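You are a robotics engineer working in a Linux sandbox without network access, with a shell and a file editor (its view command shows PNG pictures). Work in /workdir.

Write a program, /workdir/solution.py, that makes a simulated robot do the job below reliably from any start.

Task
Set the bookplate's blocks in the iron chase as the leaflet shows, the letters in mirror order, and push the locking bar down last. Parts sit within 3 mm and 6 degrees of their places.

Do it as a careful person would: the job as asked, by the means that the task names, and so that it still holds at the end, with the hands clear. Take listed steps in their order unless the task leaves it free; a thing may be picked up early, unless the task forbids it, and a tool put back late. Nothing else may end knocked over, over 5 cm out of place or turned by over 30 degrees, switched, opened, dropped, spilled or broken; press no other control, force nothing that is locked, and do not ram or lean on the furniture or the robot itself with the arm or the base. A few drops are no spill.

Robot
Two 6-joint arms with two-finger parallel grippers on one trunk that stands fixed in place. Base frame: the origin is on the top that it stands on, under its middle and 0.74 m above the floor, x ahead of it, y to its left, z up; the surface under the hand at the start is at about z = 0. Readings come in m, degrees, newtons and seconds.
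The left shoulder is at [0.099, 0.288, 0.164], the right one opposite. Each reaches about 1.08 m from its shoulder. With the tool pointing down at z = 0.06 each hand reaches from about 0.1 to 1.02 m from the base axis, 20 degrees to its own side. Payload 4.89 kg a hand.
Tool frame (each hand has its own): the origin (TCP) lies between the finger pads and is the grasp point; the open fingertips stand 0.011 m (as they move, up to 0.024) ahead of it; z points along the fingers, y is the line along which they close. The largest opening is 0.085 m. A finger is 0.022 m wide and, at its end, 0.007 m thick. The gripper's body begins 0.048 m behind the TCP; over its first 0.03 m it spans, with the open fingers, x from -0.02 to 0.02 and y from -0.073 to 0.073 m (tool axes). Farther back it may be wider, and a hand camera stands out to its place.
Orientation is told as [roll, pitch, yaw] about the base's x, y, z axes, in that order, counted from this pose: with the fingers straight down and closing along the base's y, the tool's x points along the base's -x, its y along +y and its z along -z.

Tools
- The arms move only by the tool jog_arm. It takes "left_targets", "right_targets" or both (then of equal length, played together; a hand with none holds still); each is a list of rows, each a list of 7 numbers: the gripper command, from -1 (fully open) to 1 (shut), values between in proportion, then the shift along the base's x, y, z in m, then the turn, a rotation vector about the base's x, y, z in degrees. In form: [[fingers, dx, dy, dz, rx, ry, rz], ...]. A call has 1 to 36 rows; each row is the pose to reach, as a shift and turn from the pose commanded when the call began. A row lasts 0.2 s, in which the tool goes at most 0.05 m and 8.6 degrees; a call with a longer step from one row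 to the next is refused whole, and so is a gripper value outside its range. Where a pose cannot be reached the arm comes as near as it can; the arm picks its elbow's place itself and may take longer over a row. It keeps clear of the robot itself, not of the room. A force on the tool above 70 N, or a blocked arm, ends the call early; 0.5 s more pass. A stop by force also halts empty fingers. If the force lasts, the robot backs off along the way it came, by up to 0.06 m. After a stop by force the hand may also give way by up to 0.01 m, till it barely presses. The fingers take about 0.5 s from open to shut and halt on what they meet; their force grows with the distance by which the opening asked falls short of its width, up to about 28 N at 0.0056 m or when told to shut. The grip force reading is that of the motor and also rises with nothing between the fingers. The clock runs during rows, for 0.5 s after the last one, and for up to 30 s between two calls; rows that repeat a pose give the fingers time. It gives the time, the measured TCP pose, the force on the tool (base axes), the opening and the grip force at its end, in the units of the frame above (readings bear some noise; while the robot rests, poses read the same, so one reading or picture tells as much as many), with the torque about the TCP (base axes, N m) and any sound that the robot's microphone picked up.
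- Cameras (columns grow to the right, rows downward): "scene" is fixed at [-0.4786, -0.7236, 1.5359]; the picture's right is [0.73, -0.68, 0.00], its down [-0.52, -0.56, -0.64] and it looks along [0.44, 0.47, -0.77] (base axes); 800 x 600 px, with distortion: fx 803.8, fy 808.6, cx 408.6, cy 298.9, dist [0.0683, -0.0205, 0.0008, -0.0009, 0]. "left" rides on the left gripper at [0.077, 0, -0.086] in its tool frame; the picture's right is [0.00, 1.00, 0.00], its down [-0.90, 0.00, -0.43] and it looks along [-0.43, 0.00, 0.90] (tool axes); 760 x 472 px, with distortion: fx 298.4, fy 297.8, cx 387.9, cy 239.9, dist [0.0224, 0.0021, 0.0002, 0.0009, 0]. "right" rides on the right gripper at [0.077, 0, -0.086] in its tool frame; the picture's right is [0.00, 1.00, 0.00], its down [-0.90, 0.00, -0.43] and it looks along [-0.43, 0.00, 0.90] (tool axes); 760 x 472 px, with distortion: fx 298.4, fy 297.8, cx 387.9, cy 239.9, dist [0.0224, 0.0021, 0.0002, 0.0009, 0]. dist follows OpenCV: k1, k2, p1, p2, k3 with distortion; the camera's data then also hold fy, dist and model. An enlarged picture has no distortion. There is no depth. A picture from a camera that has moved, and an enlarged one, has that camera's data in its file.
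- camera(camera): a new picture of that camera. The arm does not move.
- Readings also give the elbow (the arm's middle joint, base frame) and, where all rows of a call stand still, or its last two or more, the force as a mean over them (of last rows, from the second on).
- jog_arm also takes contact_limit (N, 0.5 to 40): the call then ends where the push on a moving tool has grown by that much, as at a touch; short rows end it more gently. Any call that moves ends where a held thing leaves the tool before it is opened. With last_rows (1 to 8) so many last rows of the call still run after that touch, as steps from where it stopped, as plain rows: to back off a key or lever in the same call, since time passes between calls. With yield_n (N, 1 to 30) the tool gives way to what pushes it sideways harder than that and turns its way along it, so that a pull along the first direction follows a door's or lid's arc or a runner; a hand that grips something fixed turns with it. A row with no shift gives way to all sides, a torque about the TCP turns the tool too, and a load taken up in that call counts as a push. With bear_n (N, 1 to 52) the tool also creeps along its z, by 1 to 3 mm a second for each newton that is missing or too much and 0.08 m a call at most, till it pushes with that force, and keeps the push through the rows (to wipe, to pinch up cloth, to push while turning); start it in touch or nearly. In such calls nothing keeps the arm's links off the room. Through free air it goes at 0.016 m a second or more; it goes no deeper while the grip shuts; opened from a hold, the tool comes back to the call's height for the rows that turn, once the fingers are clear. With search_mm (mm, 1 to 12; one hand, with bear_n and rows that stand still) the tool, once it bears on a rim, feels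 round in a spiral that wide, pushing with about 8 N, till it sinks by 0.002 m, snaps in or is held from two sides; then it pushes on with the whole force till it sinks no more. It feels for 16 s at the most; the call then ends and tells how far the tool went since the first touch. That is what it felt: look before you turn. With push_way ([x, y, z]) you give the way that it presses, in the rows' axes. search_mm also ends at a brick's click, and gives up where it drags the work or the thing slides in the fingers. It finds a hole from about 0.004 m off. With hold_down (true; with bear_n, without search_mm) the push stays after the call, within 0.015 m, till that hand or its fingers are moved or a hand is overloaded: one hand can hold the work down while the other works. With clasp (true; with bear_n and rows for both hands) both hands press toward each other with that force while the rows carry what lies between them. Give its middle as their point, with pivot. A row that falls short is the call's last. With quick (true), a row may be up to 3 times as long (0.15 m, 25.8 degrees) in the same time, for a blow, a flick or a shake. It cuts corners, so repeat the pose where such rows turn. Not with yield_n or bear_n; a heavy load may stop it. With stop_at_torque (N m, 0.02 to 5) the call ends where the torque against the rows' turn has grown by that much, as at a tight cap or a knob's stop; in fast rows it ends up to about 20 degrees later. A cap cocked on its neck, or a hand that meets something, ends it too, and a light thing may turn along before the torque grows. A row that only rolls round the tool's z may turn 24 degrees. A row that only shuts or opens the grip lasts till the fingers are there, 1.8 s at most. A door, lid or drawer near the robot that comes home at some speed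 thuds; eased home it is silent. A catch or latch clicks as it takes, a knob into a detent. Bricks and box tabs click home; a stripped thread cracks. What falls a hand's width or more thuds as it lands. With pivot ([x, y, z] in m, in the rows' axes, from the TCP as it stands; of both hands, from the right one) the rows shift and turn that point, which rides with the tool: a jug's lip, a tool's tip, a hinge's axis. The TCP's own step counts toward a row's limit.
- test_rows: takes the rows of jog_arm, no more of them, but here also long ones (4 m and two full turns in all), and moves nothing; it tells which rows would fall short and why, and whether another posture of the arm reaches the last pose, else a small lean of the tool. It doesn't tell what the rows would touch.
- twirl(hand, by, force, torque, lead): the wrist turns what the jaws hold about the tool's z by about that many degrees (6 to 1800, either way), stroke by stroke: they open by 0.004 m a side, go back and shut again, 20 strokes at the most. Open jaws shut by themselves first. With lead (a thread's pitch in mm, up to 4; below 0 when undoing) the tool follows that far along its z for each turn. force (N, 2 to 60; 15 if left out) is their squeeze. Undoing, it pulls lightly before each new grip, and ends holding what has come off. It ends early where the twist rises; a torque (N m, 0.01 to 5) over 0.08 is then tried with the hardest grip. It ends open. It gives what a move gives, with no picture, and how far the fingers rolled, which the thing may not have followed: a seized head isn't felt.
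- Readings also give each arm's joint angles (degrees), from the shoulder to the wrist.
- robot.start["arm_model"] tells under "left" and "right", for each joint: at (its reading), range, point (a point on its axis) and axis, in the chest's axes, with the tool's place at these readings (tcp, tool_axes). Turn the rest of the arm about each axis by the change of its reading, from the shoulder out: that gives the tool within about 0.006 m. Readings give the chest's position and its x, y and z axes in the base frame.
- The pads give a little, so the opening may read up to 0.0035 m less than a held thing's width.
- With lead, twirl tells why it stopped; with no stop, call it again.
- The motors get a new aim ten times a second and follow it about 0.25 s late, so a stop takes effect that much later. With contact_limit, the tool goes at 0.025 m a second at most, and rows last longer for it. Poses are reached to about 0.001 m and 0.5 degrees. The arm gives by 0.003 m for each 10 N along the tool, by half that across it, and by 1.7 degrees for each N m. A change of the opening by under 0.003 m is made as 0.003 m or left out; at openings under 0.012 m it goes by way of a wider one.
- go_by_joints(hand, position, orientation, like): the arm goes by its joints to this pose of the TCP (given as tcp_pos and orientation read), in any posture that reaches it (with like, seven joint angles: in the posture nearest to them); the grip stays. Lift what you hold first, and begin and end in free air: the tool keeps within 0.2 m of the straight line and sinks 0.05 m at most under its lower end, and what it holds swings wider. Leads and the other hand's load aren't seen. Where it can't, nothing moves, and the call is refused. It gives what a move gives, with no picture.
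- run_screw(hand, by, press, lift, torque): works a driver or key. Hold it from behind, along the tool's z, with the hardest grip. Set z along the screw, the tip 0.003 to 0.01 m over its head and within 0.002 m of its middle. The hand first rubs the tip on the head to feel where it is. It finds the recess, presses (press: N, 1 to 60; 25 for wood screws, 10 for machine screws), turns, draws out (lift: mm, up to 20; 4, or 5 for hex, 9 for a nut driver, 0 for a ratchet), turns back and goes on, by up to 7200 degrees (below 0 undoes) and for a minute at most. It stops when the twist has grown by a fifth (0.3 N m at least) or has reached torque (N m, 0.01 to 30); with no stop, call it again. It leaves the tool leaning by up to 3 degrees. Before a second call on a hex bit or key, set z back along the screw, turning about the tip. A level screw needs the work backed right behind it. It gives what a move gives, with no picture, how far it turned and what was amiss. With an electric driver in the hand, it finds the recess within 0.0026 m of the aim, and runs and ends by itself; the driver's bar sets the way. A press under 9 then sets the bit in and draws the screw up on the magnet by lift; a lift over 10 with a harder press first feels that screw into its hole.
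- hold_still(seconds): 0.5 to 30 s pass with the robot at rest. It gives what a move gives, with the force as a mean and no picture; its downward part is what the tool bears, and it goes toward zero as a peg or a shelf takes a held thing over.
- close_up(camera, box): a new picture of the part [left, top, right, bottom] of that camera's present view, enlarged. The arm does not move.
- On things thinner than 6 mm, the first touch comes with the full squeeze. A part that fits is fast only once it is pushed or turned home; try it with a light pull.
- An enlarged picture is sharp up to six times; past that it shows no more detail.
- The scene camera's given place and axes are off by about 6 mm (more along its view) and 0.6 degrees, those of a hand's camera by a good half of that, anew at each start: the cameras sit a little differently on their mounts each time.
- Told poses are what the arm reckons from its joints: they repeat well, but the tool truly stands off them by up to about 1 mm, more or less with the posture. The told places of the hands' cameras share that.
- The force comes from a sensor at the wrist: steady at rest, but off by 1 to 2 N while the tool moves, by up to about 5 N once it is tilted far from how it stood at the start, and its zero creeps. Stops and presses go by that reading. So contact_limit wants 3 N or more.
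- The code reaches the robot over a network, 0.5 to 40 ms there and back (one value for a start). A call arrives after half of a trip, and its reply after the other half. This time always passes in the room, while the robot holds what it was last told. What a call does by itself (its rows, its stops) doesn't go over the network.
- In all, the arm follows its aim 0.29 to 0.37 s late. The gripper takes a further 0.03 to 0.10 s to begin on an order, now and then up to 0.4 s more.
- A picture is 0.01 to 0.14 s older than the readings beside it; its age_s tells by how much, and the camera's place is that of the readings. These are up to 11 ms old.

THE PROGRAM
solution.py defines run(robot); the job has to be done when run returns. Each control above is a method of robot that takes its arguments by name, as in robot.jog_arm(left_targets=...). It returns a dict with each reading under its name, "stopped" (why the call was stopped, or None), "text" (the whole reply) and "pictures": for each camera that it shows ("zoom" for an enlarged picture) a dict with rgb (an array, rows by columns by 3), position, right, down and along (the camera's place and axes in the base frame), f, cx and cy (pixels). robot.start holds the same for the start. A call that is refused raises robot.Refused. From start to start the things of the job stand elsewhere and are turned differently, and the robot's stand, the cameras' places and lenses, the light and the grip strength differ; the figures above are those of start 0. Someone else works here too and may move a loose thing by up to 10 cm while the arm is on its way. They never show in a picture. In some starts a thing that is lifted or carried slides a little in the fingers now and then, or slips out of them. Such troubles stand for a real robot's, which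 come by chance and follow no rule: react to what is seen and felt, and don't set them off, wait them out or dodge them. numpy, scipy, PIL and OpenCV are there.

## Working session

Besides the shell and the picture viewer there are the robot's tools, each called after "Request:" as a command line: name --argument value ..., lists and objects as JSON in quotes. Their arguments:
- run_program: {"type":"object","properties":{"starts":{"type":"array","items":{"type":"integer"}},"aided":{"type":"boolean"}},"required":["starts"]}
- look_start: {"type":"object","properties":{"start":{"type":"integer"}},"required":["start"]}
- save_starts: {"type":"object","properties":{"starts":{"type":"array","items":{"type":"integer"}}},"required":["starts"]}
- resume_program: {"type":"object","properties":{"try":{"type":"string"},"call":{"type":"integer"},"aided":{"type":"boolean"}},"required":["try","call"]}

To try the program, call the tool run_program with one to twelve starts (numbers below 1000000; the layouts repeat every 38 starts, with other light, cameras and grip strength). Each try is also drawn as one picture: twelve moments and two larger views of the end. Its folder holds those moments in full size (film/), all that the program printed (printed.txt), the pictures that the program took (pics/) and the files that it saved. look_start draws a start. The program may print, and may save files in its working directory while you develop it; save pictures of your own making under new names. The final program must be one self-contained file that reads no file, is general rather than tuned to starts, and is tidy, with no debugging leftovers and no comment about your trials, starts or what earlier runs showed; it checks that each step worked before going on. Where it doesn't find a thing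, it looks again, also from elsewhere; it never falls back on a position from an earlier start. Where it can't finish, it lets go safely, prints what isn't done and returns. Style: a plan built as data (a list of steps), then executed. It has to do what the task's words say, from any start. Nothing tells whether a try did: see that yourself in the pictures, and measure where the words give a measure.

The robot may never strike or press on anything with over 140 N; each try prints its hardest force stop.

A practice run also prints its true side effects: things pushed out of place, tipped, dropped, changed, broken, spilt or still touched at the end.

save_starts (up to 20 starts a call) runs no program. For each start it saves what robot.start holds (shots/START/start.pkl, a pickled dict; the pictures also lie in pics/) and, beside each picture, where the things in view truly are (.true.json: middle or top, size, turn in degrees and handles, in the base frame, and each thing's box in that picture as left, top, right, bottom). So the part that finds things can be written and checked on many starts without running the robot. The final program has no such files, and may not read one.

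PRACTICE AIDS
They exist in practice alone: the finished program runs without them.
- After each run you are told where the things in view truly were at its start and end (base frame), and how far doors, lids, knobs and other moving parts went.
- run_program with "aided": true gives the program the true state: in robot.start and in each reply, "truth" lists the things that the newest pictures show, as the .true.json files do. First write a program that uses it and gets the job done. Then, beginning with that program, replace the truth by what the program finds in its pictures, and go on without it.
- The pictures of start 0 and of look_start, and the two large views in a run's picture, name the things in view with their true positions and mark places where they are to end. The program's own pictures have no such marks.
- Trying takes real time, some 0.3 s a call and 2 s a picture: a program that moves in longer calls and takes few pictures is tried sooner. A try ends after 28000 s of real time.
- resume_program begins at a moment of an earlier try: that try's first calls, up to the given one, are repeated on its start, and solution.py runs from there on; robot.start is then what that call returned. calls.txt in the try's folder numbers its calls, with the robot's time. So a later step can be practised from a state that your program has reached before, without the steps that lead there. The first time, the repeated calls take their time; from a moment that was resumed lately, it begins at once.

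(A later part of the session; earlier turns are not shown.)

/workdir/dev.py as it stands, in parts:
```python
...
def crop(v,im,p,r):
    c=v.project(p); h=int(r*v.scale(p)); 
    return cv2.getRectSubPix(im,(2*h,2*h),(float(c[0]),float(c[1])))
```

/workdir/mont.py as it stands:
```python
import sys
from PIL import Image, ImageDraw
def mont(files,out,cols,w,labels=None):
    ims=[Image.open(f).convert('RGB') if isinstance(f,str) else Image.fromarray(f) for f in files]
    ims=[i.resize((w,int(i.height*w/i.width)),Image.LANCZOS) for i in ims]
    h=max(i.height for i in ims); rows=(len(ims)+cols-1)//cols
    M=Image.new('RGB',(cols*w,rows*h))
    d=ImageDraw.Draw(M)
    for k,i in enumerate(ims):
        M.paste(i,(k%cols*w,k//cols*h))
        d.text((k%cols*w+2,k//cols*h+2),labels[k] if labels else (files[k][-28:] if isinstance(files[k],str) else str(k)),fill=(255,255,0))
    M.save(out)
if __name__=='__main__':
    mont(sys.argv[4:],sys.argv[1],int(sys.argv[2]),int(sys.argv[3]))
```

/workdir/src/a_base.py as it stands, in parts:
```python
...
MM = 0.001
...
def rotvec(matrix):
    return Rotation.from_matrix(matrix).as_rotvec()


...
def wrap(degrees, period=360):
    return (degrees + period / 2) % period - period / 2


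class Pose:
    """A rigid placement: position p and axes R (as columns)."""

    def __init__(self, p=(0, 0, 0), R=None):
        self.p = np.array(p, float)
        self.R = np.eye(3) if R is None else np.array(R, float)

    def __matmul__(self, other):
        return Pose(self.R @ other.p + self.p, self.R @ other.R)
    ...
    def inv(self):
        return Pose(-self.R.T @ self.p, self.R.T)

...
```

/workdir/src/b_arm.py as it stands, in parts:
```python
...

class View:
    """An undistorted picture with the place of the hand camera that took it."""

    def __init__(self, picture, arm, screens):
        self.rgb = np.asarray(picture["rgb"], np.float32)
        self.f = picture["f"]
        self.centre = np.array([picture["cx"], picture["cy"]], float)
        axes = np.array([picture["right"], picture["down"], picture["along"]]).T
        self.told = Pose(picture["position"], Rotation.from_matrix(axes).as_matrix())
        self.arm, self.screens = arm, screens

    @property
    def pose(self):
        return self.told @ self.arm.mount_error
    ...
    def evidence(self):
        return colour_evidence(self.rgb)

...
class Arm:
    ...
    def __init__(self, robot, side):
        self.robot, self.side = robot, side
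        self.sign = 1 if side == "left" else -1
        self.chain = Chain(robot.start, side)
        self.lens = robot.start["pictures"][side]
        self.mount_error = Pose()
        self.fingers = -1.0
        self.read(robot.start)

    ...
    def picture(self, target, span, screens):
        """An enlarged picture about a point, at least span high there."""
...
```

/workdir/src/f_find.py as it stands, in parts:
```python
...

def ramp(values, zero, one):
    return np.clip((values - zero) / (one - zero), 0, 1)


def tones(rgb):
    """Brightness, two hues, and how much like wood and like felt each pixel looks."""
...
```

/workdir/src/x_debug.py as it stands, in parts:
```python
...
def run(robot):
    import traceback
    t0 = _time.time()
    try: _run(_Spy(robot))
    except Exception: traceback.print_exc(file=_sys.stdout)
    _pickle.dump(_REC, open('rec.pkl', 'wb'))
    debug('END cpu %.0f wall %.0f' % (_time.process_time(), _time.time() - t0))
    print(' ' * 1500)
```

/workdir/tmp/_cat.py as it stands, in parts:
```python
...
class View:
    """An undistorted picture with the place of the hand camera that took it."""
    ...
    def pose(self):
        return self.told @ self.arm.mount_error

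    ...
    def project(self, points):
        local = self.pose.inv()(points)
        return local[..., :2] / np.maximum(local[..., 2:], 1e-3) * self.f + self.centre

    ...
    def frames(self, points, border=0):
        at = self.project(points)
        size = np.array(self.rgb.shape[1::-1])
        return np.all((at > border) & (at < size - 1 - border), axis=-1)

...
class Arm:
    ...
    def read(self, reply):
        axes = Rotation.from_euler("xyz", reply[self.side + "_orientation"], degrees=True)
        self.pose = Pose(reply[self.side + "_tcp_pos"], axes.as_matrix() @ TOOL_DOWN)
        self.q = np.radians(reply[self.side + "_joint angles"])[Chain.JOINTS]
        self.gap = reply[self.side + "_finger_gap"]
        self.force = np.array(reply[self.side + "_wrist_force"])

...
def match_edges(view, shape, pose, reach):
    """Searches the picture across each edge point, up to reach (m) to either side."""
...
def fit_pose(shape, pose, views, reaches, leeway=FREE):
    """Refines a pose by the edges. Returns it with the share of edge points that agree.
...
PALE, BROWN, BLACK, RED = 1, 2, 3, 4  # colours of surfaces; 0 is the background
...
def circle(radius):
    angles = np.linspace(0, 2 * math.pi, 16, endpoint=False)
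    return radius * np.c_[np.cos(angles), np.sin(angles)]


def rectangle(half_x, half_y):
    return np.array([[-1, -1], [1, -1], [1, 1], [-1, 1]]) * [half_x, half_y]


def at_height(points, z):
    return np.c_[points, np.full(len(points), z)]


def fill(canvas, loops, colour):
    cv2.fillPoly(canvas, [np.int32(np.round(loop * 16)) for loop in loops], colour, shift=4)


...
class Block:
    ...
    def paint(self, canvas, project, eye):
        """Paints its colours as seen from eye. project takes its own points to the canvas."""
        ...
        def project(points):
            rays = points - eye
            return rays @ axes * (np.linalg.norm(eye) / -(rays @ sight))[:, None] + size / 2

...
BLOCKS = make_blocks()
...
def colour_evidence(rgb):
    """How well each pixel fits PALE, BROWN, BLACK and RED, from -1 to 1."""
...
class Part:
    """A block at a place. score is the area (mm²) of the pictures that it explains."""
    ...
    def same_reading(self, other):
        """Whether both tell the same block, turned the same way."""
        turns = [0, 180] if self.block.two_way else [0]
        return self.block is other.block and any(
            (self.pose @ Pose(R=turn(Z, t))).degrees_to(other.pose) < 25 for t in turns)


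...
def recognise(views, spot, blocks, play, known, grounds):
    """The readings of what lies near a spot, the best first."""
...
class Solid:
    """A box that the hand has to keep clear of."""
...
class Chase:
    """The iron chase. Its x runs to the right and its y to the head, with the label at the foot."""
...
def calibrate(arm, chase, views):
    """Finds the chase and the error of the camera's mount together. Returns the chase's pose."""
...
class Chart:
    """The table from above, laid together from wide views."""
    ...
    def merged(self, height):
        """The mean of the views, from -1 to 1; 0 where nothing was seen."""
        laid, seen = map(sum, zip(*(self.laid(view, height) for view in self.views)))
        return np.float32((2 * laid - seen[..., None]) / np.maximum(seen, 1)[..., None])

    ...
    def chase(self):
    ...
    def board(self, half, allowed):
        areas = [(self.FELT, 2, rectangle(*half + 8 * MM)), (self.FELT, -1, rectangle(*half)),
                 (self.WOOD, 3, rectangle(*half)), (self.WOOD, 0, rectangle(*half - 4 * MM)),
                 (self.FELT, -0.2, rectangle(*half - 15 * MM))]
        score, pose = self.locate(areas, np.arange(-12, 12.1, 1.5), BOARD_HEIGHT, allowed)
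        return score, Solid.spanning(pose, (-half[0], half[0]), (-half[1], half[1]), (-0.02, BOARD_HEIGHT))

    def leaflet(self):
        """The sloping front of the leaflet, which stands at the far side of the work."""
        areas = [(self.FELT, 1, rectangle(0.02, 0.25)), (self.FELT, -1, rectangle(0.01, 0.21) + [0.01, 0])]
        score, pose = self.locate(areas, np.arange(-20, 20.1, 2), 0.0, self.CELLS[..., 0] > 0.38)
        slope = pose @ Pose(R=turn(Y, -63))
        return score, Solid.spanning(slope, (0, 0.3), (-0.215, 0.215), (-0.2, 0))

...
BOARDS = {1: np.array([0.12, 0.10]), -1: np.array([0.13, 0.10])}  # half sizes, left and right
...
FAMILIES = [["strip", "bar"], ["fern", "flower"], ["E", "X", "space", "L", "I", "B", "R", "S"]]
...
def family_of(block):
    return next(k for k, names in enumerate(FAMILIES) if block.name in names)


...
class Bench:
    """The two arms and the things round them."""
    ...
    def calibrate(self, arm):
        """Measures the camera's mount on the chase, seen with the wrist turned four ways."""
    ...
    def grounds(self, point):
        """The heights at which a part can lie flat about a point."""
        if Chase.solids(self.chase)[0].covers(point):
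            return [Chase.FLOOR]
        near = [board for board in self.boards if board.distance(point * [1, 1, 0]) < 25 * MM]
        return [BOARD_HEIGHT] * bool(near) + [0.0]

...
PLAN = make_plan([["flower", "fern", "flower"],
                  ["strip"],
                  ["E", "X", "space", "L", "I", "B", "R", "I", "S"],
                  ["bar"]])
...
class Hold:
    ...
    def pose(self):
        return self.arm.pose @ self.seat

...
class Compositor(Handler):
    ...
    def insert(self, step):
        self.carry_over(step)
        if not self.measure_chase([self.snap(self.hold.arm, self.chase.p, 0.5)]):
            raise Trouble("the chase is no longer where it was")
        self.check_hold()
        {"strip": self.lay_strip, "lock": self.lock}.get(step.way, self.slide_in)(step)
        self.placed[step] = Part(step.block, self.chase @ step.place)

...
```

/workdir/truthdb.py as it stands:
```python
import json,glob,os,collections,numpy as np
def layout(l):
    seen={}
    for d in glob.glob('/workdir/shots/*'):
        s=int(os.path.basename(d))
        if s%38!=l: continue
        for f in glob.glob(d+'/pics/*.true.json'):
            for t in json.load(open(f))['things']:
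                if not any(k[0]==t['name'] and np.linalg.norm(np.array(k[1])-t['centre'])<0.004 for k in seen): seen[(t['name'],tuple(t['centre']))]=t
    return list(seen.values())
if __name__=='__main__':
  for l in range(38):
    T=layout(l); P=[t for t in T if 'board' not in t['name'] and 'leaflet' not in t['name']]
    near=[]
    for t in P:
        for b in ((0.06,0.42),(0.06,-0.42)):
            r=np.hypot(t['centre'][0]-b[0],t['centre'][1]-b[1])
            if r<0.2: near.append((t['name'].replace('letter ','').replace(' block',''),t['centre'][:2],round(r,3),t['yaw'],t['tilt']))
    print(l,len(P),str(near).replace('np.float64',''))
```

```bash
cd /workdir && sed -i "s/print(' ' \* 1500)/print('.' * 900)/" src/x_debug.py && cat > rec.py <<'E'
import pickle, glob, re, sys, types, os, numpy as np, cv2
cv2.setNumThreads(1)
np.set_printoptions(precision=1, suppress=True, linewidth=170)
FILES='a_base b_arm d_fit e_shapes f_find g_room h_bench i_plan j_grips k_handle l_job'.split()
S=types.ModuleType('S'); sys.modules['S']=S
S.debug=lambda *a:None; S.keep=lambda *a:None
exec(compile(''.join(open(f'/workdir/src/{f}.py').read() for f in FILES),'S','exec'),S.__dict__)
globals().update({k:v for k,v in vars(S).items() if not k.startswith('__')})
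def P(x): return x and Pose(*x)
class FakeArm:
    def __init__(s,side,m): s.side=side; s.mount_error=m; s.gains=np.ones(3,np.float32)
def load(run):
    R=pickle.load(open(f'/workdir/runs/{run}/rec.pkl','rb'))
    arms={}
    for r in R: arms[r['side']]=FakeArm(r['side'],P(r['mount']))
    for r in R: r['arm']=arms[r['side']]; r['run']=run
    return R
def raw(r): return cv2.imdecode(r['jpg'],1)[:,:,::-1]
def view(r):
    p,R=r['told']
    return View(dict(rgb=raw(r),f=r['f'],cx=r['centre'][0],cy=r['centre'][1],position=p,right=R[:,0],down=R[:,1],along=R[:,2]),r['arm'],r['screens'].astype(float))
def parts(r): return [Part(BLOCKS[n],P(p)) for n,p in r['loose']]+[Part(PLAN[k].block,P(r['chase'])@PLAN[k].place) for k in r['placed']]
def boards(r): return [Solid(P(p),h) for p,h in r['boards']]
def groups(R,name):
    "records of each call of a function"
    out=[];last=None
    for r in R:
        if name in r['stack']:
            key=(len(r['loose']),)
            if last is not None and out and len(out[-1])<4 and last[0]==key and np.linalg.norm(r['target']-last[1])<0.03: out[-1].append(r)
            else: out.append([r])
            last=(key,r['target'])
        else: last=None
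    return out
def mont(ims,out,cols,w,labels=None):
    ims=[cv2.resize(np.uint8(np.clip(i,0,255)),(w,int(w*i.shape[0]/i.shape[1])),interpolation=cv2.INTER_AREA) for i in ims]
    h=max(i.shape[0] for i in ims); M=np.zeros((h*((len(ims)+cols-1)//cols),w*cols,3),np.uint8)
    for k,i in enumerate(ims):
        i=i.copy()
        if labels: cv2.putText(i,str(labels[k]),(3,12),0,0.42,(255,255,0),1,cv2.LINE_AA)
        M[k//cols*h:k//cols*h+i.shape[0],k%cols*w:k%cols*w+w]=i
    cv2.imwrite(out,M[:,:,::-1])
def draw(v,shape,pose):
    im=np.uint8(np.clip(v.rgb,0,255)).copy(); m=match_edges(v,shape,pose,0.0005)
    if m:
        for p,w in zip(v.project(pose(m.points)),m.weights): cv2.circle(im,tuple(np.int32(p*16)),24,(0,255,255) if w>.2 else (255,0,0),-1,cv2.LINE_AA,4)
    return im
E
cat > t_colour.py <<'E'
from rec import *
def stats(px):
    px=np.float32(px); L=px.sum(1)+30
    return '%3.0f %5.2f %5.2f'%(np.median(L),np.median((px[:,0]-px[:,2])/L),np.median((px[:,1]-px[:,2])/L))
print('run side | board | felt | pale | ink | brown  (light warm yellow)')
for d in sorted(glob.glob('runs/017_*')):
    R=load(d[5:]); last=parts(R[-1]); B=boards(R[-1])
    for side in ('left','right'):
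        acc={k:[] for k in 'board felt pale ink brown'.split()}
        for r in R:
            if r['side']!=side or 'inspect' not in r['stack']: continue
            v=view(r); can=np.zeros(v.rgb.shape[:2],np.uint8)
            for b in B: fill(can,[v.project(b.pose(at_height(rectangle(*b.half[:2]+.012),b.half[2])))],7); fill(can,[v.project(b.pose(at_height(rectangle(*b.half[:2]-.012),b.half[2])))],6)
            for p in last:
                if v.frames(p.pose.p,-50): p.block.paint(can,lambda x:v.project(p.pose(x)),p.pose.inv()(v.pose.p))
            for k,c in (('board',6),('felt',0),('pale',PALE),('ink',BLACK),('brown',BROWN)):
                m=cv2.erode(np.uint8(can==c),np.ones((5,5)))>0
                if m.any(): acc[k].append(v.rgb[m][::7])
        print(d[14:],side[0],*['| '+(stats(np.concatenate(a)) if a else ' '*15) for a in acc.values()])
E
python3 t_colour.py
```

```text
run side | board | felt | pale | ink | brown  (light warm yellow)
20 l | 373  0.04  0.02 | 228  0.02  0.08 | 356  0.22  0.12 | 167  0.06  0.03 | 267  0.24  0.09
20 r | 495  0.04  0.02 | 375  0.02  0.09 | 516  0.19  0.11 |                 |                
21 l | 442 -0.02 -0.01 | 259 -0.03  0.05 | 342  0.16  0.10 | 174  0.00 -0.01 | 302  0.19  0.07
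21 r | 513 -0.01 -0.01 | 319 -0.03  0.06 | 511  0.16  0.10 | 228  0.00  0.00 |                
22 l | 363  0.01  0.01 | 241 -0.00  0.07 | 309  0.19  0.11 | 165  0.03  0.02 | 270  0.22  0.08
22 r | 508  0.02  0.01 | 299  0.00  0.07 | 504  0.19  0.11 | 223  0.04  0.01 |                
24 l | 361 -0.05 -0.02 | 201 -0.06  0.05 | 296  0.14  0.10 | 129 -0.03 -0.02 |                
24 r | 418 -0.03 -0.02 | 260 -0.05  0.05 | 405  0.16  0.10 | 174 -0.01 -0.01 |                
25 l | 449 -0.03 -0.01 | 277 -0.04  0.05 | 355  0.16  0.10 | 196 -0.01 -0.01 | 313  0.19  0.07
25 r | 506  0.02  0.01 | 290  0.00  0.07 | 465  0.20  0.11 | 221  0.04  0.01 | 313  0.23  0.08
26 l | 434  0.00  0.00 | 253 -0.01  0.07 | 354  0.19  0.11 | 182  0.02  0.01 | 299  0.21  0.08
26 r | 485 -0.03 -0.01 | 292 -0.04  0.06 | 479  0.15  0.10 | 198 -0.00  0.00 |                
27 l | 399 -0.02 -0.01 | 237 -0.03  0.05 | 345  0.17  0.10 | 175  0.00  0.00 | 253  0.18  0.07
27 r | 512 -0.01 -0.01 | 296 -0.03  0.06 | 506  0.17  0.10 | 248  0.00  0.00 |                
28 l | 424  0.02  0.01 | 255  0.01  0.08 | 333  0.21  0.11 | 187  0.04  0.02 | 304  0.24  0.09
28 r | 422  0.01  0.00 | 305 -0.01  0.06 | 459  0.18  0.10 | 199  0.03  0.01 |                
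29 l | 351  0.00 -0.00 | 232 -0.01  0.06 | 282  0.19  0.10 | 147  0.02  0.01 | 294  0.23  0.08
29 r | 382 -0.00  0.00 | 263 -0.02  0.06 | 398  0.18  0.10 | 180  0.01  0.00 |                
30 l | 518  0.03  0.01 | 327  0.01  0.08 | 429  0.21  0.11 | 241  0.05  0.02 | 390  0.23  0.09
30 r | 605  0.03  0.02 | 369  0.02  0.08 | 550  0.21  0.12 | 232  0.06  0.02 | 431  0.25  0.10
31 l | 396 -0.01  0.00 | 222 -0.03  0.07 | 331  0.17  0.11 | 165  0.00  0.01 | 239  0.21  0.09
31 r | 406  0.00  0.01 | 263 -0.01  0.07 | 415  0.18  0.11 | 165  0.02  0.02 |                
32 l | 355  0.02  0.01 | 210  0.01  0.08 | 288  0.21  0.12 | 156  0.04  0.02 | 249  0.24  0.09
32 r | 358 -0.01  0.00 | 272 -0.03  0.07 | 414  0.17  0.11 | 178  0.01  0.01 |                
```

```bash
cd /workdir && cat > t_cal.py <<'E'
from rec import *
for d in sorted(glob.glob(sys.argv[1])):
    R=load(d[5:])
    for side in ('left','right'):
        rs=[r for r in R if r['side']==side and 'calibrate' in r['stack']]
        vs=[view(r) for r in rs]; arm=rs[0]['arm']; arm.mount_error=Pose()
        ch=calibrate(arm,P(rs[0]['chase']),vs)
        fits=[fit_pose(Chase,ch,[v],np.array([.7])*MM,(1e-6,)*6)[1] for v in vs]
        print(d[14:],side[0],ch.p/MM,'%.2f'%ch.yaw,'| mount',arm.mount_error.p/MM,np.round(np.degrees(rotvec(arm.mount_error.R)),2),'fits',np.round(fits,2).tolist())
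        if len(sys.argv)>2: mont([draw(v,Chase,ch) for v in vs],f'tmp/c_{side}.jpg',4,450)
E
python3 t_cal.py 'runs/017_*'; python3 t_cal.py 'runs/017_start25' 1 >/dev/null; python3 mont.py tmp/m.jpg 1 1800 tmp/c_left.jpg tmp/c_right.jpg
```

```text
20 l [300.7  21.9  -0.1] -98.27 | mount [ 3.  -1.2  3.8] [0.3 0.  0. ] fits [0.84, 0.87, 0.89, 0.79]
20 r [300.4  22.3   0.2] -97.87 | mount [ 2.2 -0.3  3.4] [-0.1  0.2 -0.1] fits [0.81, 0.85, 0.77, 0.67]
21 l [325.1  57.4   0.2] -87.77 | mount [-2.2 -1.6  4.8] [0.3 0.1 0.5] fits [0.96, 0.93, 0.93, 0.92]
21 r [325.2  57.1   0.3] -87.26 | mount [-0.5  2.3  4.8] [ 0.2 -0.5 -0.2] fits [0.93, 0.91, 0.89, 0.94]
22 l [268.7  56.3   0.2] -91.37 | mount [ 2.8 -3.6  4.3] [ 0.3 -0.2  0.6] fits [0.93, 0.81, 0.94, 0.69]
22 r [268.7  55.6   0.4] -90.51 | mount [ 0.5  1.2 -2.5] [ 0.2  0.1 -0.3] fits [0.9, 0.92, 0.87, 0.89]
24 l [377.1  29.4   0.5] 103.48 | mount [ 1.4 -0.7 -3.2] [-0.3  0.1  0.1] fits [0.9, 0.87, 0.82, 0.84]
24 r [377.8  28.8  -0.4] 103.53 | mount [ 1.3 -4.5  0.7] [ 0.1 -0.3  0.5] fits [0.89, 0.86, 0.92, 0.91]
25 l [ 319.4 -254.2   -0. ] 93.07 | mount [-0.3 -5.  -1.2] [-0.7  0.2  0.2] fits [0.26, 0.33, 0.24, 0.27]
25 r [ 319.4 -255.5   -0.5] 93.17 | mount [2.1 1.2 2.6] [-0.8 -0.5 -0.2] fits [0.17, 0.5, 0.24, 0.45]
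26 l [307.1 105.4   0.1] -81.93 | mount [ 0.8  0.  11.8] [ 0.1 -0.2  0.1] fits [0.92, 0.91, 0.92, 0.93]
26 r [307.  105.7   0.9] -81.91 | mount [6.4 2.3 8.2] [ 0.1 -0.2 -0.4] fits [0.95, 0.96, 0.93, 0.94]
27 l [322.   41.4  -0.2] -93.88 | mount [-2.5  1.8 -1.2] [ 0.3 -0.   0.1] fits [0.81, 0.96, 0.89, 0.89]
27 r [322.2  41.6   0. ] -94.03 | mount [-0.1  1.4  4.1] [-0.1  0.1 -0.4] fits [0.9, 0.86, 0.86, 0.9]
28 l [308.8   3.6   0. ] -158.95 | mount [-0.1 -0.6  0.8] [0.5 0.2 0.4] fits [0.87, 0.84, 0.83, 0.84]
28 r [308.6   3.9  -0.4] -158.70 | mount [-1.7  0.8  5.2] [0. 0. 0.] fits [0.96, 0.95, 0.89, 0.93]
29 l [327.7  39.8  -0.7] 23.42 | mount [-3.7  0.7  8.5] [-0.   0.2  0.2] fits [0.92, 0.94, 0.91, 0.95]
29 r [327.9  41.   -0.2] 23.44 | mount [ 2.8 -0.8 10.6] [ 0.4 -0.4  0.2] fits [0.9, 0.76, 0.95, 0.93]
30 l [295.8 -60.4   0.3] -90.34 | mount [1.6 4.7 5.8] [0.  0.2 0. ] fits [0.95, 0.9, 0.96, 0.95]
30 r [296.3 -60.9   0.4] -90.38 | mount [ 3.4 -0.3 -1.2] [-0.1 -0.1 -0.1] fits [0.94, 0.86, 0.92, 0.96]
31 l [327.4  25.8  -0.3] -167.74 | mount [ 3.2  4.2 -2.8] [ 0.1 -0.1  0.2] fits [0.94, 0.83, 0.88, 0.93]
31 r [326.9  25.8   0.3] -167.25 | mount [-1.7  0.9  3.8] [ 0.2 -0.1 -0. ] fits [0.9, 0.89, 0.85, 0.9]
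32 l [305.1  62.8   0.2] 167.33 | mount [ 0.  -1.1  6.5] [ 0.   0.1 -0. ] fits [0.85, 0.89, 0.85, 0.85]
32 r [304.1  62.6   0.1] 167.37 | mount [-2.4  0.6  4.2] [-0.2 -0.1 -0.1] fits [0.92, 0.8, 0.89, 0.88]
```

View /workdir/tmp/m.jpg

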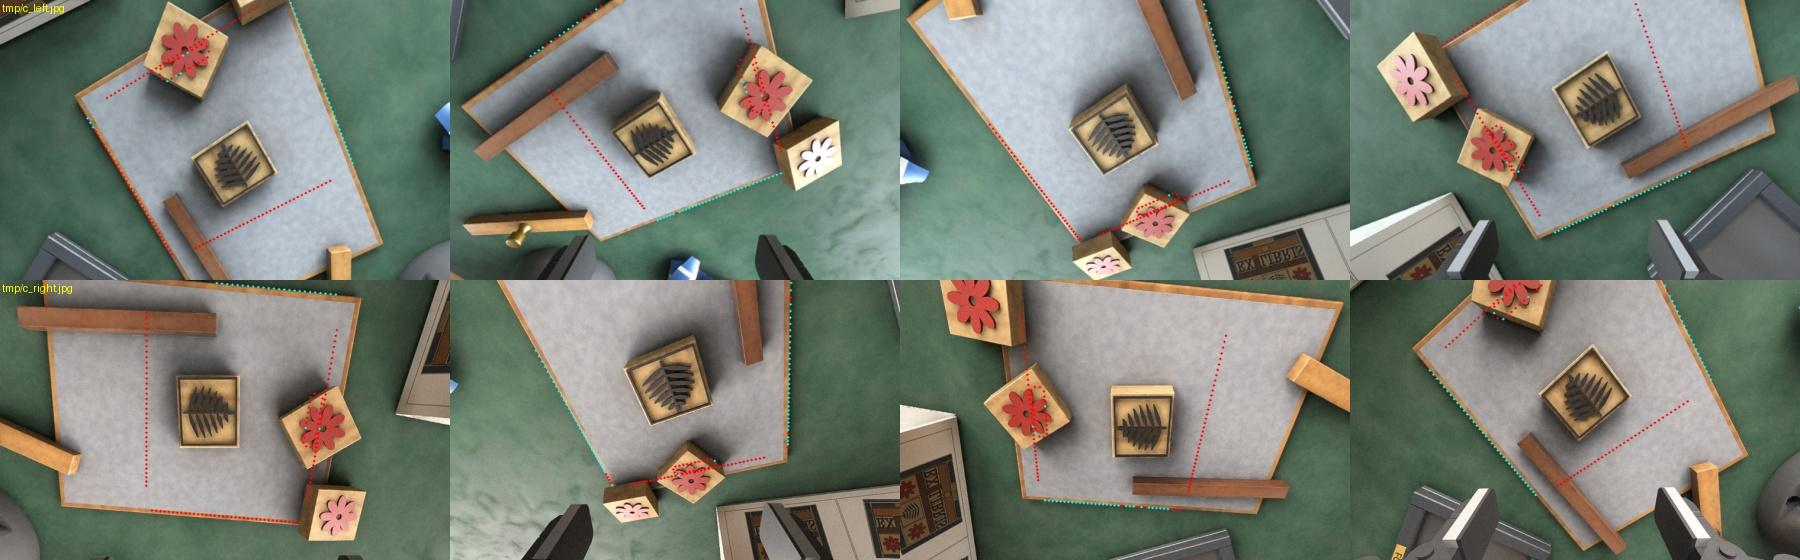

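```bash
cd /workdir && grep -a "^ 39[0-9]\|^ 40[0-6]" runs/016_start10/printed.txt | cut -c1-420 | head -24; ls runs/016_start10/film; python3 mont.py tmp/m.jpg 2 700 runs/016_start10/film/11_*.png runs/016_start10/k*_proof.jpg 2>/dev/null; python3 - <<'E'
from PIL import Image
im=Image.open('/workdir/runs/016_start10/film.png').crop((0,600,1280,1000)); im.save('/workdir/tmp/m.jpg')
E
```

```text
 391  589    reply: None | right joints allow a turn about the tool's z of: [190.0, -150.0] | {'left_tcp_pos': [-0.2817, 0.7274, 0.5004], 'left_finger_gap': 0.0847, 'right_tcp_pos': [0.1651, 0.0968, 0.2324], 'right_finger_gap': 0.0853}
 392  589 chase [-0.  -0.   0.6] -0.02 fit 0.87
 394  598    reply: None | right joints allow a turn about the tool's z of: [200.0, -140.0] | {'left_tcp_pos': [-0.2816, 0.7275, 0.5004], 'left_finger_gap': 0.0847, 'right_tcp_pos': [0.42, -0.4503, 0.3399], 'right_finger_gap': 0.0853}
 395  604    reply: None | right joints allow a turn about the tool's z of: [190.0, -150.0] | {'left_tcp_pos': [-0.2815, 0.7275, 0.5004], 'left_finger_gap': 0.0847, 'right_tcp_pos': [-0.2824, -0.727, 0.4999], 'right_finger_gap': 0.0853}
 396  611    reply: None | left joints allow a turn about the tool's z of: [140.0, -200.0] | {'left_tcp_pos': [0.4201, 0.4498, 0.3406], 'left_finger_gap': 0.0847, 'right_tcp_pos': [-0.2825, -0.727, 0.4999], 'right_finger_gap': 0.0853}
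 397  611 restage shifts I left lean 45 [0. 0. 1.] left 0 askew True
 398  614    reply: None | left joints allow a turn about the tool's z of: [0.0, -10.0] | {'left_tcp_pos': [0.1655, 0.364, 0.0631], 'left_finger_gap': 0.0528, 'right_tcp_pos': [-0.2825, -0.727, 0.4999], 'right_finger_gap': 0.0853}
 399  614 hover I [0.1 1.2 0.3] [ 0.6  0.8 -0.5] fit 0.93 like 0.87/0.89
 400  617    reply: None | left joints allow a turn about the tool's z of: [10.0, -20.0] | {'left_tcp_pos': [0.1662, 0.3642, 0.027], 'left_finger_gap': 0.0528, 'right_tcp_pos': [-0.2825, -0.727, 0.4999], 'right_finger_gap': 0.0853}
 401  619    reply: None | left joints allow a turn about the tool's z of: [150.0, -190.0] | {'left_tcp_pos': [0.1663, 0.3641, 0.027], 'left_finger_gap': 0.0119, 'right_tcp_pos': [-0.2825, -0.727, 0.4999], 'right_finger_gap': 0.0853}
 401  619 gripped I gap 11.9 of 35.0 [0.7 0.3 6.5]
 402  620    reply: None | left hand out of reach, approached as far as the arm can: row 2 (row 2: the arm would meet the robot's body; short by 0.007 m and 0.0 degrees) left joints allow a turn about the tool's z of: [0.0, -40.0] | {'left_tcp_pos': [0.1662, 0.3639, 0.0391], 'left_finger_gap': 0.0119, 'right_tcp_pos': [-0.2824, -0.727, 0.4999], 'right_finger_gap': 0.0853}
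 403  621    reply: None | left hand out of reach, approached as far as the arm can: row 1 (row 1: the arm would meet the robot's body; short by 0.008 m and 0.0 degrees) left joints allow a turn about the tool's z of: [0.0, -40.0] | {'left_tcp_pos': [0.1662, 0.3639, 0.0395], 'left_finger_gap': 0.0119, 'right_tcp_pos': [-0.2825, -0.727, 0.4999], 'right_finger_gap': 0.0853}
 404  622    reply: None | left hand out of reach, approached as far as the arm can: row 1 (row 1: the arm would meet the robot's body; short by 0.009 m and 0.0 degrees) left joints allow a turn about the tool's z of: [0.0, -40.0] | {'left_tcp_pos': [0.1662, 0.3639, 0.0395], 'left_finger_gap': 0.0119, 'right_tcp_pos': [-0.2825, -0.727, 0.4999], 'right_finger_gap': 0.0853}
 405  622    reply: None | left hand out of reach, approached as far as the arm can: row 1 (row 1: the arm would meet the robot's body; short by 0.009 m and 0.0 degrees) left joints allow a turn about the tool's z of: [0.0, -40.0] | {'left_tcp_pos': [0.1662, 0.3639, 0.0395], 'left_finger_gap': 0.0119, 'right_tcp_pos': [-0.2825, -0.727, 0.4999], 'right_finger_gap': 0.0853}
 406  623    reply: None | left hand out of reach, approached as far as the arm can: row 1 (row 1: the arm would meet the robot's body; short by 0.009 m and 0.0 degrees) left joints allow a turn about the tool's z of: [0.0, -40.0] | {'left_tcp_pos': [0.1661, 0.3639, 0.0395], 'left_finger_gap': 0.0119, 'right_tcp_pos': [-0.2825, -0.727, 0.4999], 'right_finger_gap': 0.0853}
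00_0s.png
01_27s.png
02_58s.png
03_85s.png
04_115s.png
05_147s.png
06_199s.png
07_251s.png
08_312s.png
09_388s.png
10_506s.png
11_627s.png
```

View /workdir/tmp/m.jpg

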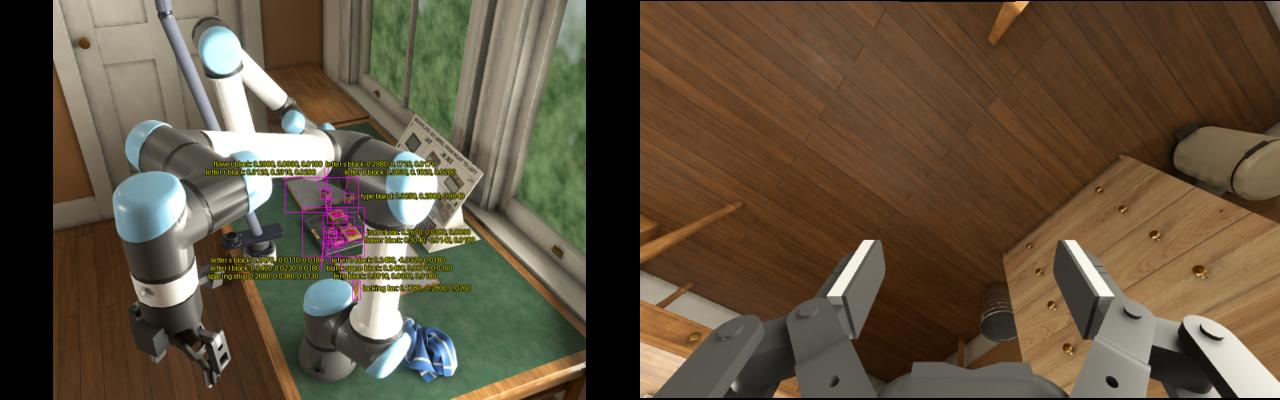

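```bash
cd /workdir && cp -r src tmp/src_016 && python3 - <<'E'
s=open('src/b_arm.py').read()
s=s.replace('''class View:
    """An undistorted picture with the place of the hand camera that took it."""

    def __init__(self, picture, arm, screens):
        self.rgb = np.asarray(picture["rgb"], np.float32)
''','''FELT_HUE = np.array([0.92, 1.18, 0.965])
WOOD_HUE = np.array([1.0, 0.86, 0.6])


def white_balance(rgb):
    """Gains that give the green felt in a wide view its true hue."""
    red, green, blue = np.moveaxis(rgb + 1.0, 2, 0)
    felt = (green > 1.1 * red) & (green > 1.1 * blue)
    gains = FELT_HUE / np.median(rgb[felt] / green[felt, None], axis=0)
    return gains / gains.mean()


def developed(rgb, gains):
    """A picture without its colour cast. What is burnt out is taken for pale wood."""
    burnt = ramp(cv2.blur(rgb, (3, 3))[..., :2].min(axis=2, keepdims=True), 225, 245)
    return np.float32(rgb * gains * (1 - burnt) + 290 * WOOD_HUE * burnt * ramp(rgb[..., :1], 0, 1))


class View:
    """An undistorted picture with the place of the hand camera that took it."""

    def __init__(self, picture, arm, screens):
        if arm.gains is None:
            arm.gains = white_balance(picture["rgb"])
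        self.rgb = developed(np.float32(picture["rgb"]), arm.gains)
''')
s=s.replace("self.mount_error = Pose()\n","self.mount_error, self.gains = Pose(), None\n")
open('src/b_arm.py','w').write(s)
s=open('src/f_find.py').read()
s=s.replace('''def ramp(values, zero, one):
    return np.clip((values - zero) / (one - zero), 0, 1)


''','')
open('src/f_find.py','w').write(s)
s=open('src/a_base.py').read()
s=s.replace('''class Pose:''','''def ramp(values, zero, one):
    return np.clip((values - zero) / (one - zero), 0, 1)


class Pose:''')
open('src/a_base.py','w').write(s)
s=open('rec.py').read()
s=s.replace("s.gains=np.ones(3,np.float32)","s.gains=None")
s=s.replace("    return R\ndef raw","    for side in arms: view(next(r for r in R if r['side']==side))\n    return R\ndef raw")
open('rec.py','w').write(s)
E
python3 t_colour.py; python3 - <<'E'
import sys; sys.path.insert(0,'/workdir')
from rec import *
R=load('017_start20')
for r in R[-14:-8]:
    im=raw(r); 
    b=im.reshape(-1,3); m=b[:,0]>=250
    print(m.mean().round(3), [np.median(b[m&(b[:,1]>=lo)&(b[:,1]<lo+10)],axis=0) for lo in range(200,256,10) if (m&(b[:,1]>=lo)&(b[:,1]<lo+10)).any()])
E
```

```text
run side | board | felt | pale | ink | brown  (light warm yellow)
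20 l | 372 -0.00 -0.00 | 228 -0.01  0.06 | 351  0.19  0.11 | 166  0.02  0.01 | 264  0.20  0.08
20 r | 494  0.00  0.00 | 374 -0.01  0.07 | 510  0.16  0.10 |                 |                
21 l | 442  0.00 -0.01 | 258 -0.02  0.06 | 344  0.19  0.10 | 174  0.02 -0.00 | 304  0.21  0.07
21 r | 514  0.01  0.00 | 318 -0.01  0.07 | 514  0.19  0.10 | 228  0.02  0.01 |                
22 l | 363 -0.00 -0.00 | 241 -0.02  0.06 | 308  0.18  0.10 | 165  0.02  0.01 | 269  0.21  0.07
22 r | 508  0.00  0.00 | 299 -0.01  0.07 | 502  0.18  0.10 | 223  0.02  0.01 |                
24 l | 359  0.00 -0.01 | 199 -0.02  0.05 | 299  0.20  0.09 | 128  0.02 -0.01 |                
24 r | 417  0.01 -0.00 | 259 -0.01  0.06 | 409  0.20  0.10 | 174  0.02 -0.00 |                
25 l | 448  0.00 -0.00 | 276 -0.01  0.06 | 358  0.19  0.10 | 196  0.02 -0.00 | 316  0.21  0.08
25 r | 506  0.00 -0.00 | 290 -0.01  0.06 | 463  0.18  0.10 | 221  0.03  0.01 | 312  0.22  0.08
26 l | 434 -0.00 -0.01 | 253 -0.01  0.06 | 353  0.18  0.10 | 182  0.01  0.00 | 299  0.21  0.07
26 r | 484  0.01 -0.00 | 291 -0.01  0.06 | 483  0.19  0.10 | 198  0.03  0.01 |                
27 l | 399 -0.00 -0.01 | 237 -0.01  0.05 | 346  0.19  0.10 | 175  0.01 -0.00 | 254  0.20  0.07
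27 r | 512  0.00  0.00 | 296 -0.01  0.07 | 509  0.18  0.10 | 249  0.02  0.01 |                
28 l | 424 -0.00 -0.00 | 255 -0.01  0.06 | 330  0.19  0.10 | 187  0.02  0.00 | 301  0.22  0.08
28 r | 422  0.00  0.00 | 305 -0.01  0.06 | 459  0.18  0.10 | 199  0.02  0.01 |                
29 l | 351 -0.00 -0.00 | 232 -0.02  0.06 | 282  0.18  0.10 | 147  0.02  0.01 | 293  0.22  0.08
29 r | 382  0.01  0.01 | 263 -0.01  0.07 | 399  0.19  0.11 | 180  0.02  0.01 |                
30 l | 517  0.00 -0.01 | 327 -0.01  0.06 | 425  0.18  0.10 | 240  0.02  0.00 | 386  0.20  0.07
30 r | 604  0.01 -0.00 | 369 -0.01  0.07 | 545  0.18  0.10 | 231  0.03  0.01 | 426  0.22  0.08
31 l | 396  0.00 -0.01 | 221 -0.01  0.06 | 332  0.19  0.10 | 165  0.01 -0.00 | 240  0.22  0.08
31 r | 406  0.00 -0.00 | 263 -0.01  0.07 | 415  0.19  0.10 | 165  0.03  0.01 |                
32 l | 355 -0.00 -0.01 | 210 -0.01  0.06 | 285  0.19  0.10 | 156  0.02  0.00 | 247  0.22  0.08
32 r | 358  0.01  0.00 | 271 -0.01  0.07 | 416  0.19  0.11 | 178  0.03  0.01 |                
0.016 [array([254., 203., 126.]), array([255., 214., 142.]), array([254., 223., 154.]), array([254., 235., 178.]), array([253., 248., 239.]), array([255., 251., 247.])]
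0.03 [array([254., 204., 128.]), array([255., 213., 136.]), array([254., 225., 166.]), array([254., 235., 178.]), array([255., 245., 204.]), array([254., 255., 254.])]
0.027 [array([254., 205., 132.]), array([254., 213., 141.]), array([254., 225., 158.]), array([254., 236., 177.]), array([254., 245., 190.]), array([254., 254., 251.])]
0.129 [array([250., 207., 139.]), array([250.5, 218.5, 139. ]), array([253., 225., 145.]), array([251., 238., 226.]), array([253., 246., 234.]), array([254., 255., 251.])]
0.092 [array([254., 205., 130.]), array([254., 215., 138.]), array([254., 224., 147.]), array([254., 234., 157.]), array([255., 244., 167.]), array([255., 254., 203.])]
0.047 [array([253., 205., 136.]), array([254., 214., 146.]), array([254., 223., 158.]), array([254., 234., 182.]), array([254., 245., 219.]), array([255., 253., 237.])]
```

```bash
cd /workdir && python3 - <<'E'
s=open('src/b_arm.py').read()
a=s.index('def developed'); b=s.index('class View')
s=s[:a]+s[b:]
s=s.replace('''        self.rgb = developed(np.float32(picture["rgb"]), arm.gains)
''','''        rgb = np.float32(picture["rgb"])
        self.burnt = ramp(cv2.blur(rgb, (3, 3))[..., :2].min(axis=2, keepdims=True), 228, 246)
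        self.rgb = np.float32(rgb * arm.gains * (1 - self.burnt) + BURNT_WOOD * self.burnt)
''').replace("WOOD_HUE = np.array([1.0, 0.86, 0.6])","BURNT_WOOD = np.array([290, 245, 165])  # stands in for what is overexposed")
s=s.replace("        return colour_evidence(self.rgb)","        return colour_evidence(self.rgb) * (1 - self.burnt) + np.float32([0.6, 0, 0, 0.4]) * self.burnt")
open('src/b_arm.py','w').write(s)
E
sed -n 1,12p dev.py; grep -n "def kind" -A8 dev.py; cat > t_rec2.py <<'E'
from rec import *
import truthdb, time
from multiprocessing import Pool
def kind(n):
    if n.startswith('letter'): return n.split()[1].upper()
    for k in ('space','fern','flower','strip','bar'):
        if k in n: return k
def one(d):
    R=load(d[5:]); T=[t for t in truthdb.layout(int(d.split('start')[1])%38) if kind(t['name'])]
    out=[]
    for g in groups(R,'inspect'):
        r=g[0]
        if 'prepare' not in r['stack']: continue
        t=min(T,key=lambda t:np.linalg.norm((np.array(t['centre'])-r['target'])[:2])); k=kind(t['name'])
        dist=np.linalg.norm((np.array(t['centre'])-r['target'])[:2])
        if dist>0.04: out.append((d[5:],'nothing',r['target'])); continue
        vs=[view(x) for x in g]; B=Bench.__new__(Bench); B.chase=P(r['chase']); B.boards=boards(r)
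        bl=[BLOCKS[n] for n in FAMILIES[family_of(BLOCKS[k])]]
        radius=(r['span']-0.04)/2
        play=max(dist+3*MM,12*MM)
        rs=recognise(vs[:2],r['target'],bl,play,parts(r),B.grounds(r['target']))
        if len(vs)>2: rs=recognise(vs,rs[0].pose.p,bl,8*MM,parts(r),B.grounds(r['target']))
        b=rs[0]; o=[x for x in rs if not x.same_reading(b)][:1]
        per=180 if b.block.two_way else 360
        c=b.pose(Z*(b.block.top-b.block.half[2])/2)
        e=np.linalg.norm((c-t['centre'])[:2])/MM
        ok=b.block.name==k and abs(b.pose.tilt-t['tilt'])<3 and (t['tilt']>45 or abs(wrap(b.pose.yaw-t['yaw'],per))<3) and e<2.2
        out.append((d[5:],k,ok,b.likeness,b.fit,o[0].score/b.score if o else 0,e,'%s %s %s tilt %.0f -> %s tilt %.0f dyaw %.1f err %.1f like %.2f fit %.2f nv %d | %s'%(d[5:],'  ' if ok else '!!',k,t['tilt'],b.block.name,b.pose.tilt,wrap(b.pose.yaw-t['yaw'],per),e,b.likeness,b.fit,len(vs),[(x.block.name,round(x.pose.tilt),round(x.score/b.score,2)) for x in o]),
           [draw(v,b.block,b.pose) for v in vs[:2]] if not ok else []))
    return out
ds=[d for p in sys.argv[1:] for d in sorted(glob.glob(p)) if not d.endswith('017_start25')]
A=sum(Pool(2).map(one,ds,1),[]); ims=[]; lab=[]
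for a in A:
    if a[1]=='nothing': print(a)
    elif not a[2] or a[3]<.5 or a[4]<.4 or a[5]>.93: print(a[7]); ims+=a[8]; lab+=[a[0]+a[1]]*len(a[8])
A=[a for a in A if a[1]!='nothing']
print(len(A),'ok',sum(a[2] for a in A),'like %.3f fit %.3f margin %.3f err %.2f'%tuple(np.mean([a[3:7] for a in A],axis=0)))
if ims: mont(ims[:24],'tmp/m.jpg',4,460,lab)
E
time python3 t_rec2.py 'runs/017_*'
```

```text
import pickle,glob,sys,numpy as np,cv2
from PIL import Image
from mont import mont
def load_src(*names):
    g={'__name__':'sol'}
    import types; m=types.ModuleType('sol'); sys.modules['sol']=m
    src=''.join(open(f'/workdir/src/{n}.py').read() for n in names)
    open('/workdir/tmp/_cat.py','w').write(src)
    exec(compile(src,'/workdir/tmp/_cat.py','exec'),m.__dict__); return m
class FA: pass
def dataset(S,path):
    d=pickle.load(open(path,'rb')); arms={}
27:def kind(name):
28-    if name.startswith('letter'): return name.split()[1].upper()
29-    return {'fern block':'fern','flower block':'flower','blank space block':'space','spacing strip':'strip','locking bar':'bar'}.get(name)
30-def draw(S,v,shape,pose,reach=0.001):
31-    im=v.rgb.astype('uint8').copy(); m=S.match_edges(v,shape,pose,reach)
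32-    if m:
33-      for p,f,w in zip(v.project(pose(m.points)),m.found,m.weights):
34-        cv2.circle(im,tuple(np.int32(p*16)),24,(0,255,255) if w>.2 else (255,0,0),-1,cv2.LINE_AA,4)
35-    return im
017_start20    X tilt 0 -> X tilt 0 dyaw -0.6 err 0.3 like 0.82 fit 0.51 nv 2 | [('X', 2, np.float32(0.97))]
017_start20    R tilt 90 -> R tilt 90 dyaw -68.8 err 1.4 like 0.90 fit 0.46 nv 4 | [('E', 91, np.float32(0.94))]
017_start20    fern tilt 10 -> fern tilt 9 dyaw -0.3 err 1.2 like 0.48 fit 0.54 nv 4 | [('fern', 172, np.float32(0.68))]
017_start21    X tilt 0 -> X tilt 0 dyaw -0.4 err 0.6 like 0.81 fit 0.53 nv 2 | [('X', 0, np.float32(0.97))]
('017_start21', 'nothing', array([0.2, 0.4, 0. ]))
('017_start21', 'nothing', array([0.2, 0.3, 0. ]))
017_start22    X tilt 0 -> X tilt 1 dyaw 0.4 err 1.0 like 0.80 fit 0.56 nv 2 | [('X', 1, np.float32(0.96))]
('017_start22', 'nothing', array([0.2, 0.3, 0. ]))
017_start24    S tilt 90 -> S tilt 90 dyaw 158.5 err 0.5 like 0.85 fit 0.63 nv 4 | [('S', 90, np.float32(0.97))]
('017_start24', 'nothing', array([0.1, 0.3, 0. ]))
017_start26    R tilt 90 -> R tilt 90 dyaw -64.3 err 0.2 like 0.91 fit 0.39 nv 4 | [('R', 90, np.float32(0.99))]
017_start26    X tilt 0 -> X tilt 0 dyaw -0.3 err 0.3 like 0.82 fit 0.59 nv 2 | [('X', 0, np.float32(0.94))]
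017_start27    E tilt 90 -> E tilt 90 dyaw -20.6 err 0.5 like 0.92 fit 0.43 nv 4 | [('E', 90, np.float32(0.96))]
017_start27    X tilt 20 -> X tilt 20 dyaw 0.2 err 0.8 like 0.75 fit 0.57 nv 2 | [('X', 20, np.float32(0.97))]
017_start28    I tilt 90 -> I tilt 90 dyaw -89.1 err 1.7 like 0.90 fit 0.32 nv 4 | [('S', 95, np.float64(0.96))]
017_start28    X tilt 0 -> X tilt 0 dyaw -0.2 err 0.8 like 0.81 fit 0.61 nv 2 | [('X', 0, np.float32(0.97))]
('017_start28', 'nothing', array([0.2, 0.3, 0. ]))
('017_start28', 'nothing', array([0.1, 0.3, 0. ]))
017_start29    X tilt 0 -> X tilt 0 dyaw -0.0 err 0.5 like 0.84 fit 0.52 nv 2 | [('X', 0, np.float32(0.94))]
('017_start29', 'nothing', array([0.1, 0.3, 0. ]))
017_start30    X tilt 0 -> X tilt 0 dyaw 0.3 err 0.9 like 0.66 fit 0.56 nv 2 | [('X', 0, np.float32(0.95))]
017_start31    R tilt 90 -> R tilt 90 dyaw -101.9 err 0.7 like 0.91 fit 0.55 nv 4 | [('R', 90, np.float32(0.97))]
017_start31    E tilt 90 -> E tilt 90 dyaw -136.6 err 0.2 like 0.91 fit 0.53 nv 4 | [('E', 90, np.float32(0.99))]
017_start31    X tilt 18 -> X tilt 18 dyaw 0.3 err 0.5 like 0.75 fit 0.59 nv 4 | [('X', 18, np.float32(0.96))]
017_start32 !! X tilt 90 -> R tilt 95 dyaw -160.3 err 0.8 like 0.90 fit 0.27 nv 4 | [('R', 90, np.float32(0.96))]
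017_start32    S tilt 0 -> S tilt 0 dyaw 1.4 err 0.4 like 0.75 fit 0.37 nv 2 | [('S', 0, np.float32(0.92))]
149 ok 148 like 0.796 fit 0.653 margin 0.664 err 0.64
real	3m2.616s
user	5m56.054s
sys	0m0.805s
```

```bash
cd /workdir && cat > t_ch2.py <<'E'
from rec import *
for d in sorted(glob.glob(sys.argv[1])):
    R=load(d[5:]); vs=[view(r) for r in R if 'survey' in r['stack'] and 'prepare' in r['stack']]
    for v in vs: v.arm.mount_error=Pose()
    ch=Chart(vs); s,p=ch.chase()
    bs=[ch.board(half,(ch.CELLS[...,1]*side>0.08)&(ch.CELLS[...,0]<0.45)) for side,half in BOARDS.items()]
    print(d[14:],len(vs),'chase %.2f'%s,p.p/MM,'%.0f'%p.yaw,'boards',np.round([b[0] for b in bs],2).tolist(),'leaflet %.2f'%ch.leaflet()[0])
    if len(sys.argv)>2:
        m=ch.merged(Chase.RIM); im=np.dstack([m[...,2],m[...,0],np.maximum(m[...,1]*.5,m[...,3])])*127+127
        mont([v.rgb for v in vs]+[np.rot90(im)[:,::-1]],'tmp/m.jpg',3,600)
E
python3 t_ch2.py 'runs/017_*'; python3 t_ch2.py runs/017_start25 1
```

```text
20 4 chase 0.78 [300.   17.5   0. ] -99 boards [0.7799999713897705, 0.8199999928474426] leaflet 0.86
21 4 chase 0.83 [325.   57.5   0. ] -88 boards [0.8399999737739563, 0.8299999833106995] leaflet 0.88
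22 4 chase 0.73 [272.5  52.5   0. ] -91 boards [0.8199999928474426, 0.7400000095367432] leaflet 0.87
24 4 chase 0.68 [377.5  30.    0. ] 105 boards [0.699999988079071, 0.7699999809265137] leaflet 0.79
25 4 chase 0.55 [ 312.5 -255.     0. ] 90 boards [0.6700000166893005, 0.7099999785423279] leaflet 0.82
26 4 chase 0.77 [305.  102.5   0. ] -82 boards [0.6700000166893005, 0.7699999809265137] leaflet 0.84
27 4 chase 0.75 [322.5  47.5   0. ] -94 boards [0.7400000095367432, 0.8399999737739563] leaflet 0.88
28 4 chase 0.78 [310.    2.5   0. ] -160 boards [0.800000011920929, 0.8299999833106995] leaflet 0.87
29 4 chase 0.76 [325.  40.   0.] 25 boards [0.7300000190734863, 0.7599999904632568] leaflet 0.84
30 4 chase 0.69 [295. -65.   0.] -89 boards [0.7699999809265137, 0.699999988079071] leaflet 0.90
31 4 chase 0.77 [325.   27.5   0. ] -167 boards [0.6600000262260437, 0.7200000286102295] leaflet 0.83
32 4 chase 0.81 [302.5  60.    0. ] 166 boards [0.7799999713897705, 0.6899999976158142] leaflet 0.86
25 4 chase 0.55 [ 312.5 -255.     0. ] 90 boards [0.6700000166893005, 0.7099999785423279] leaflet 0.82
```

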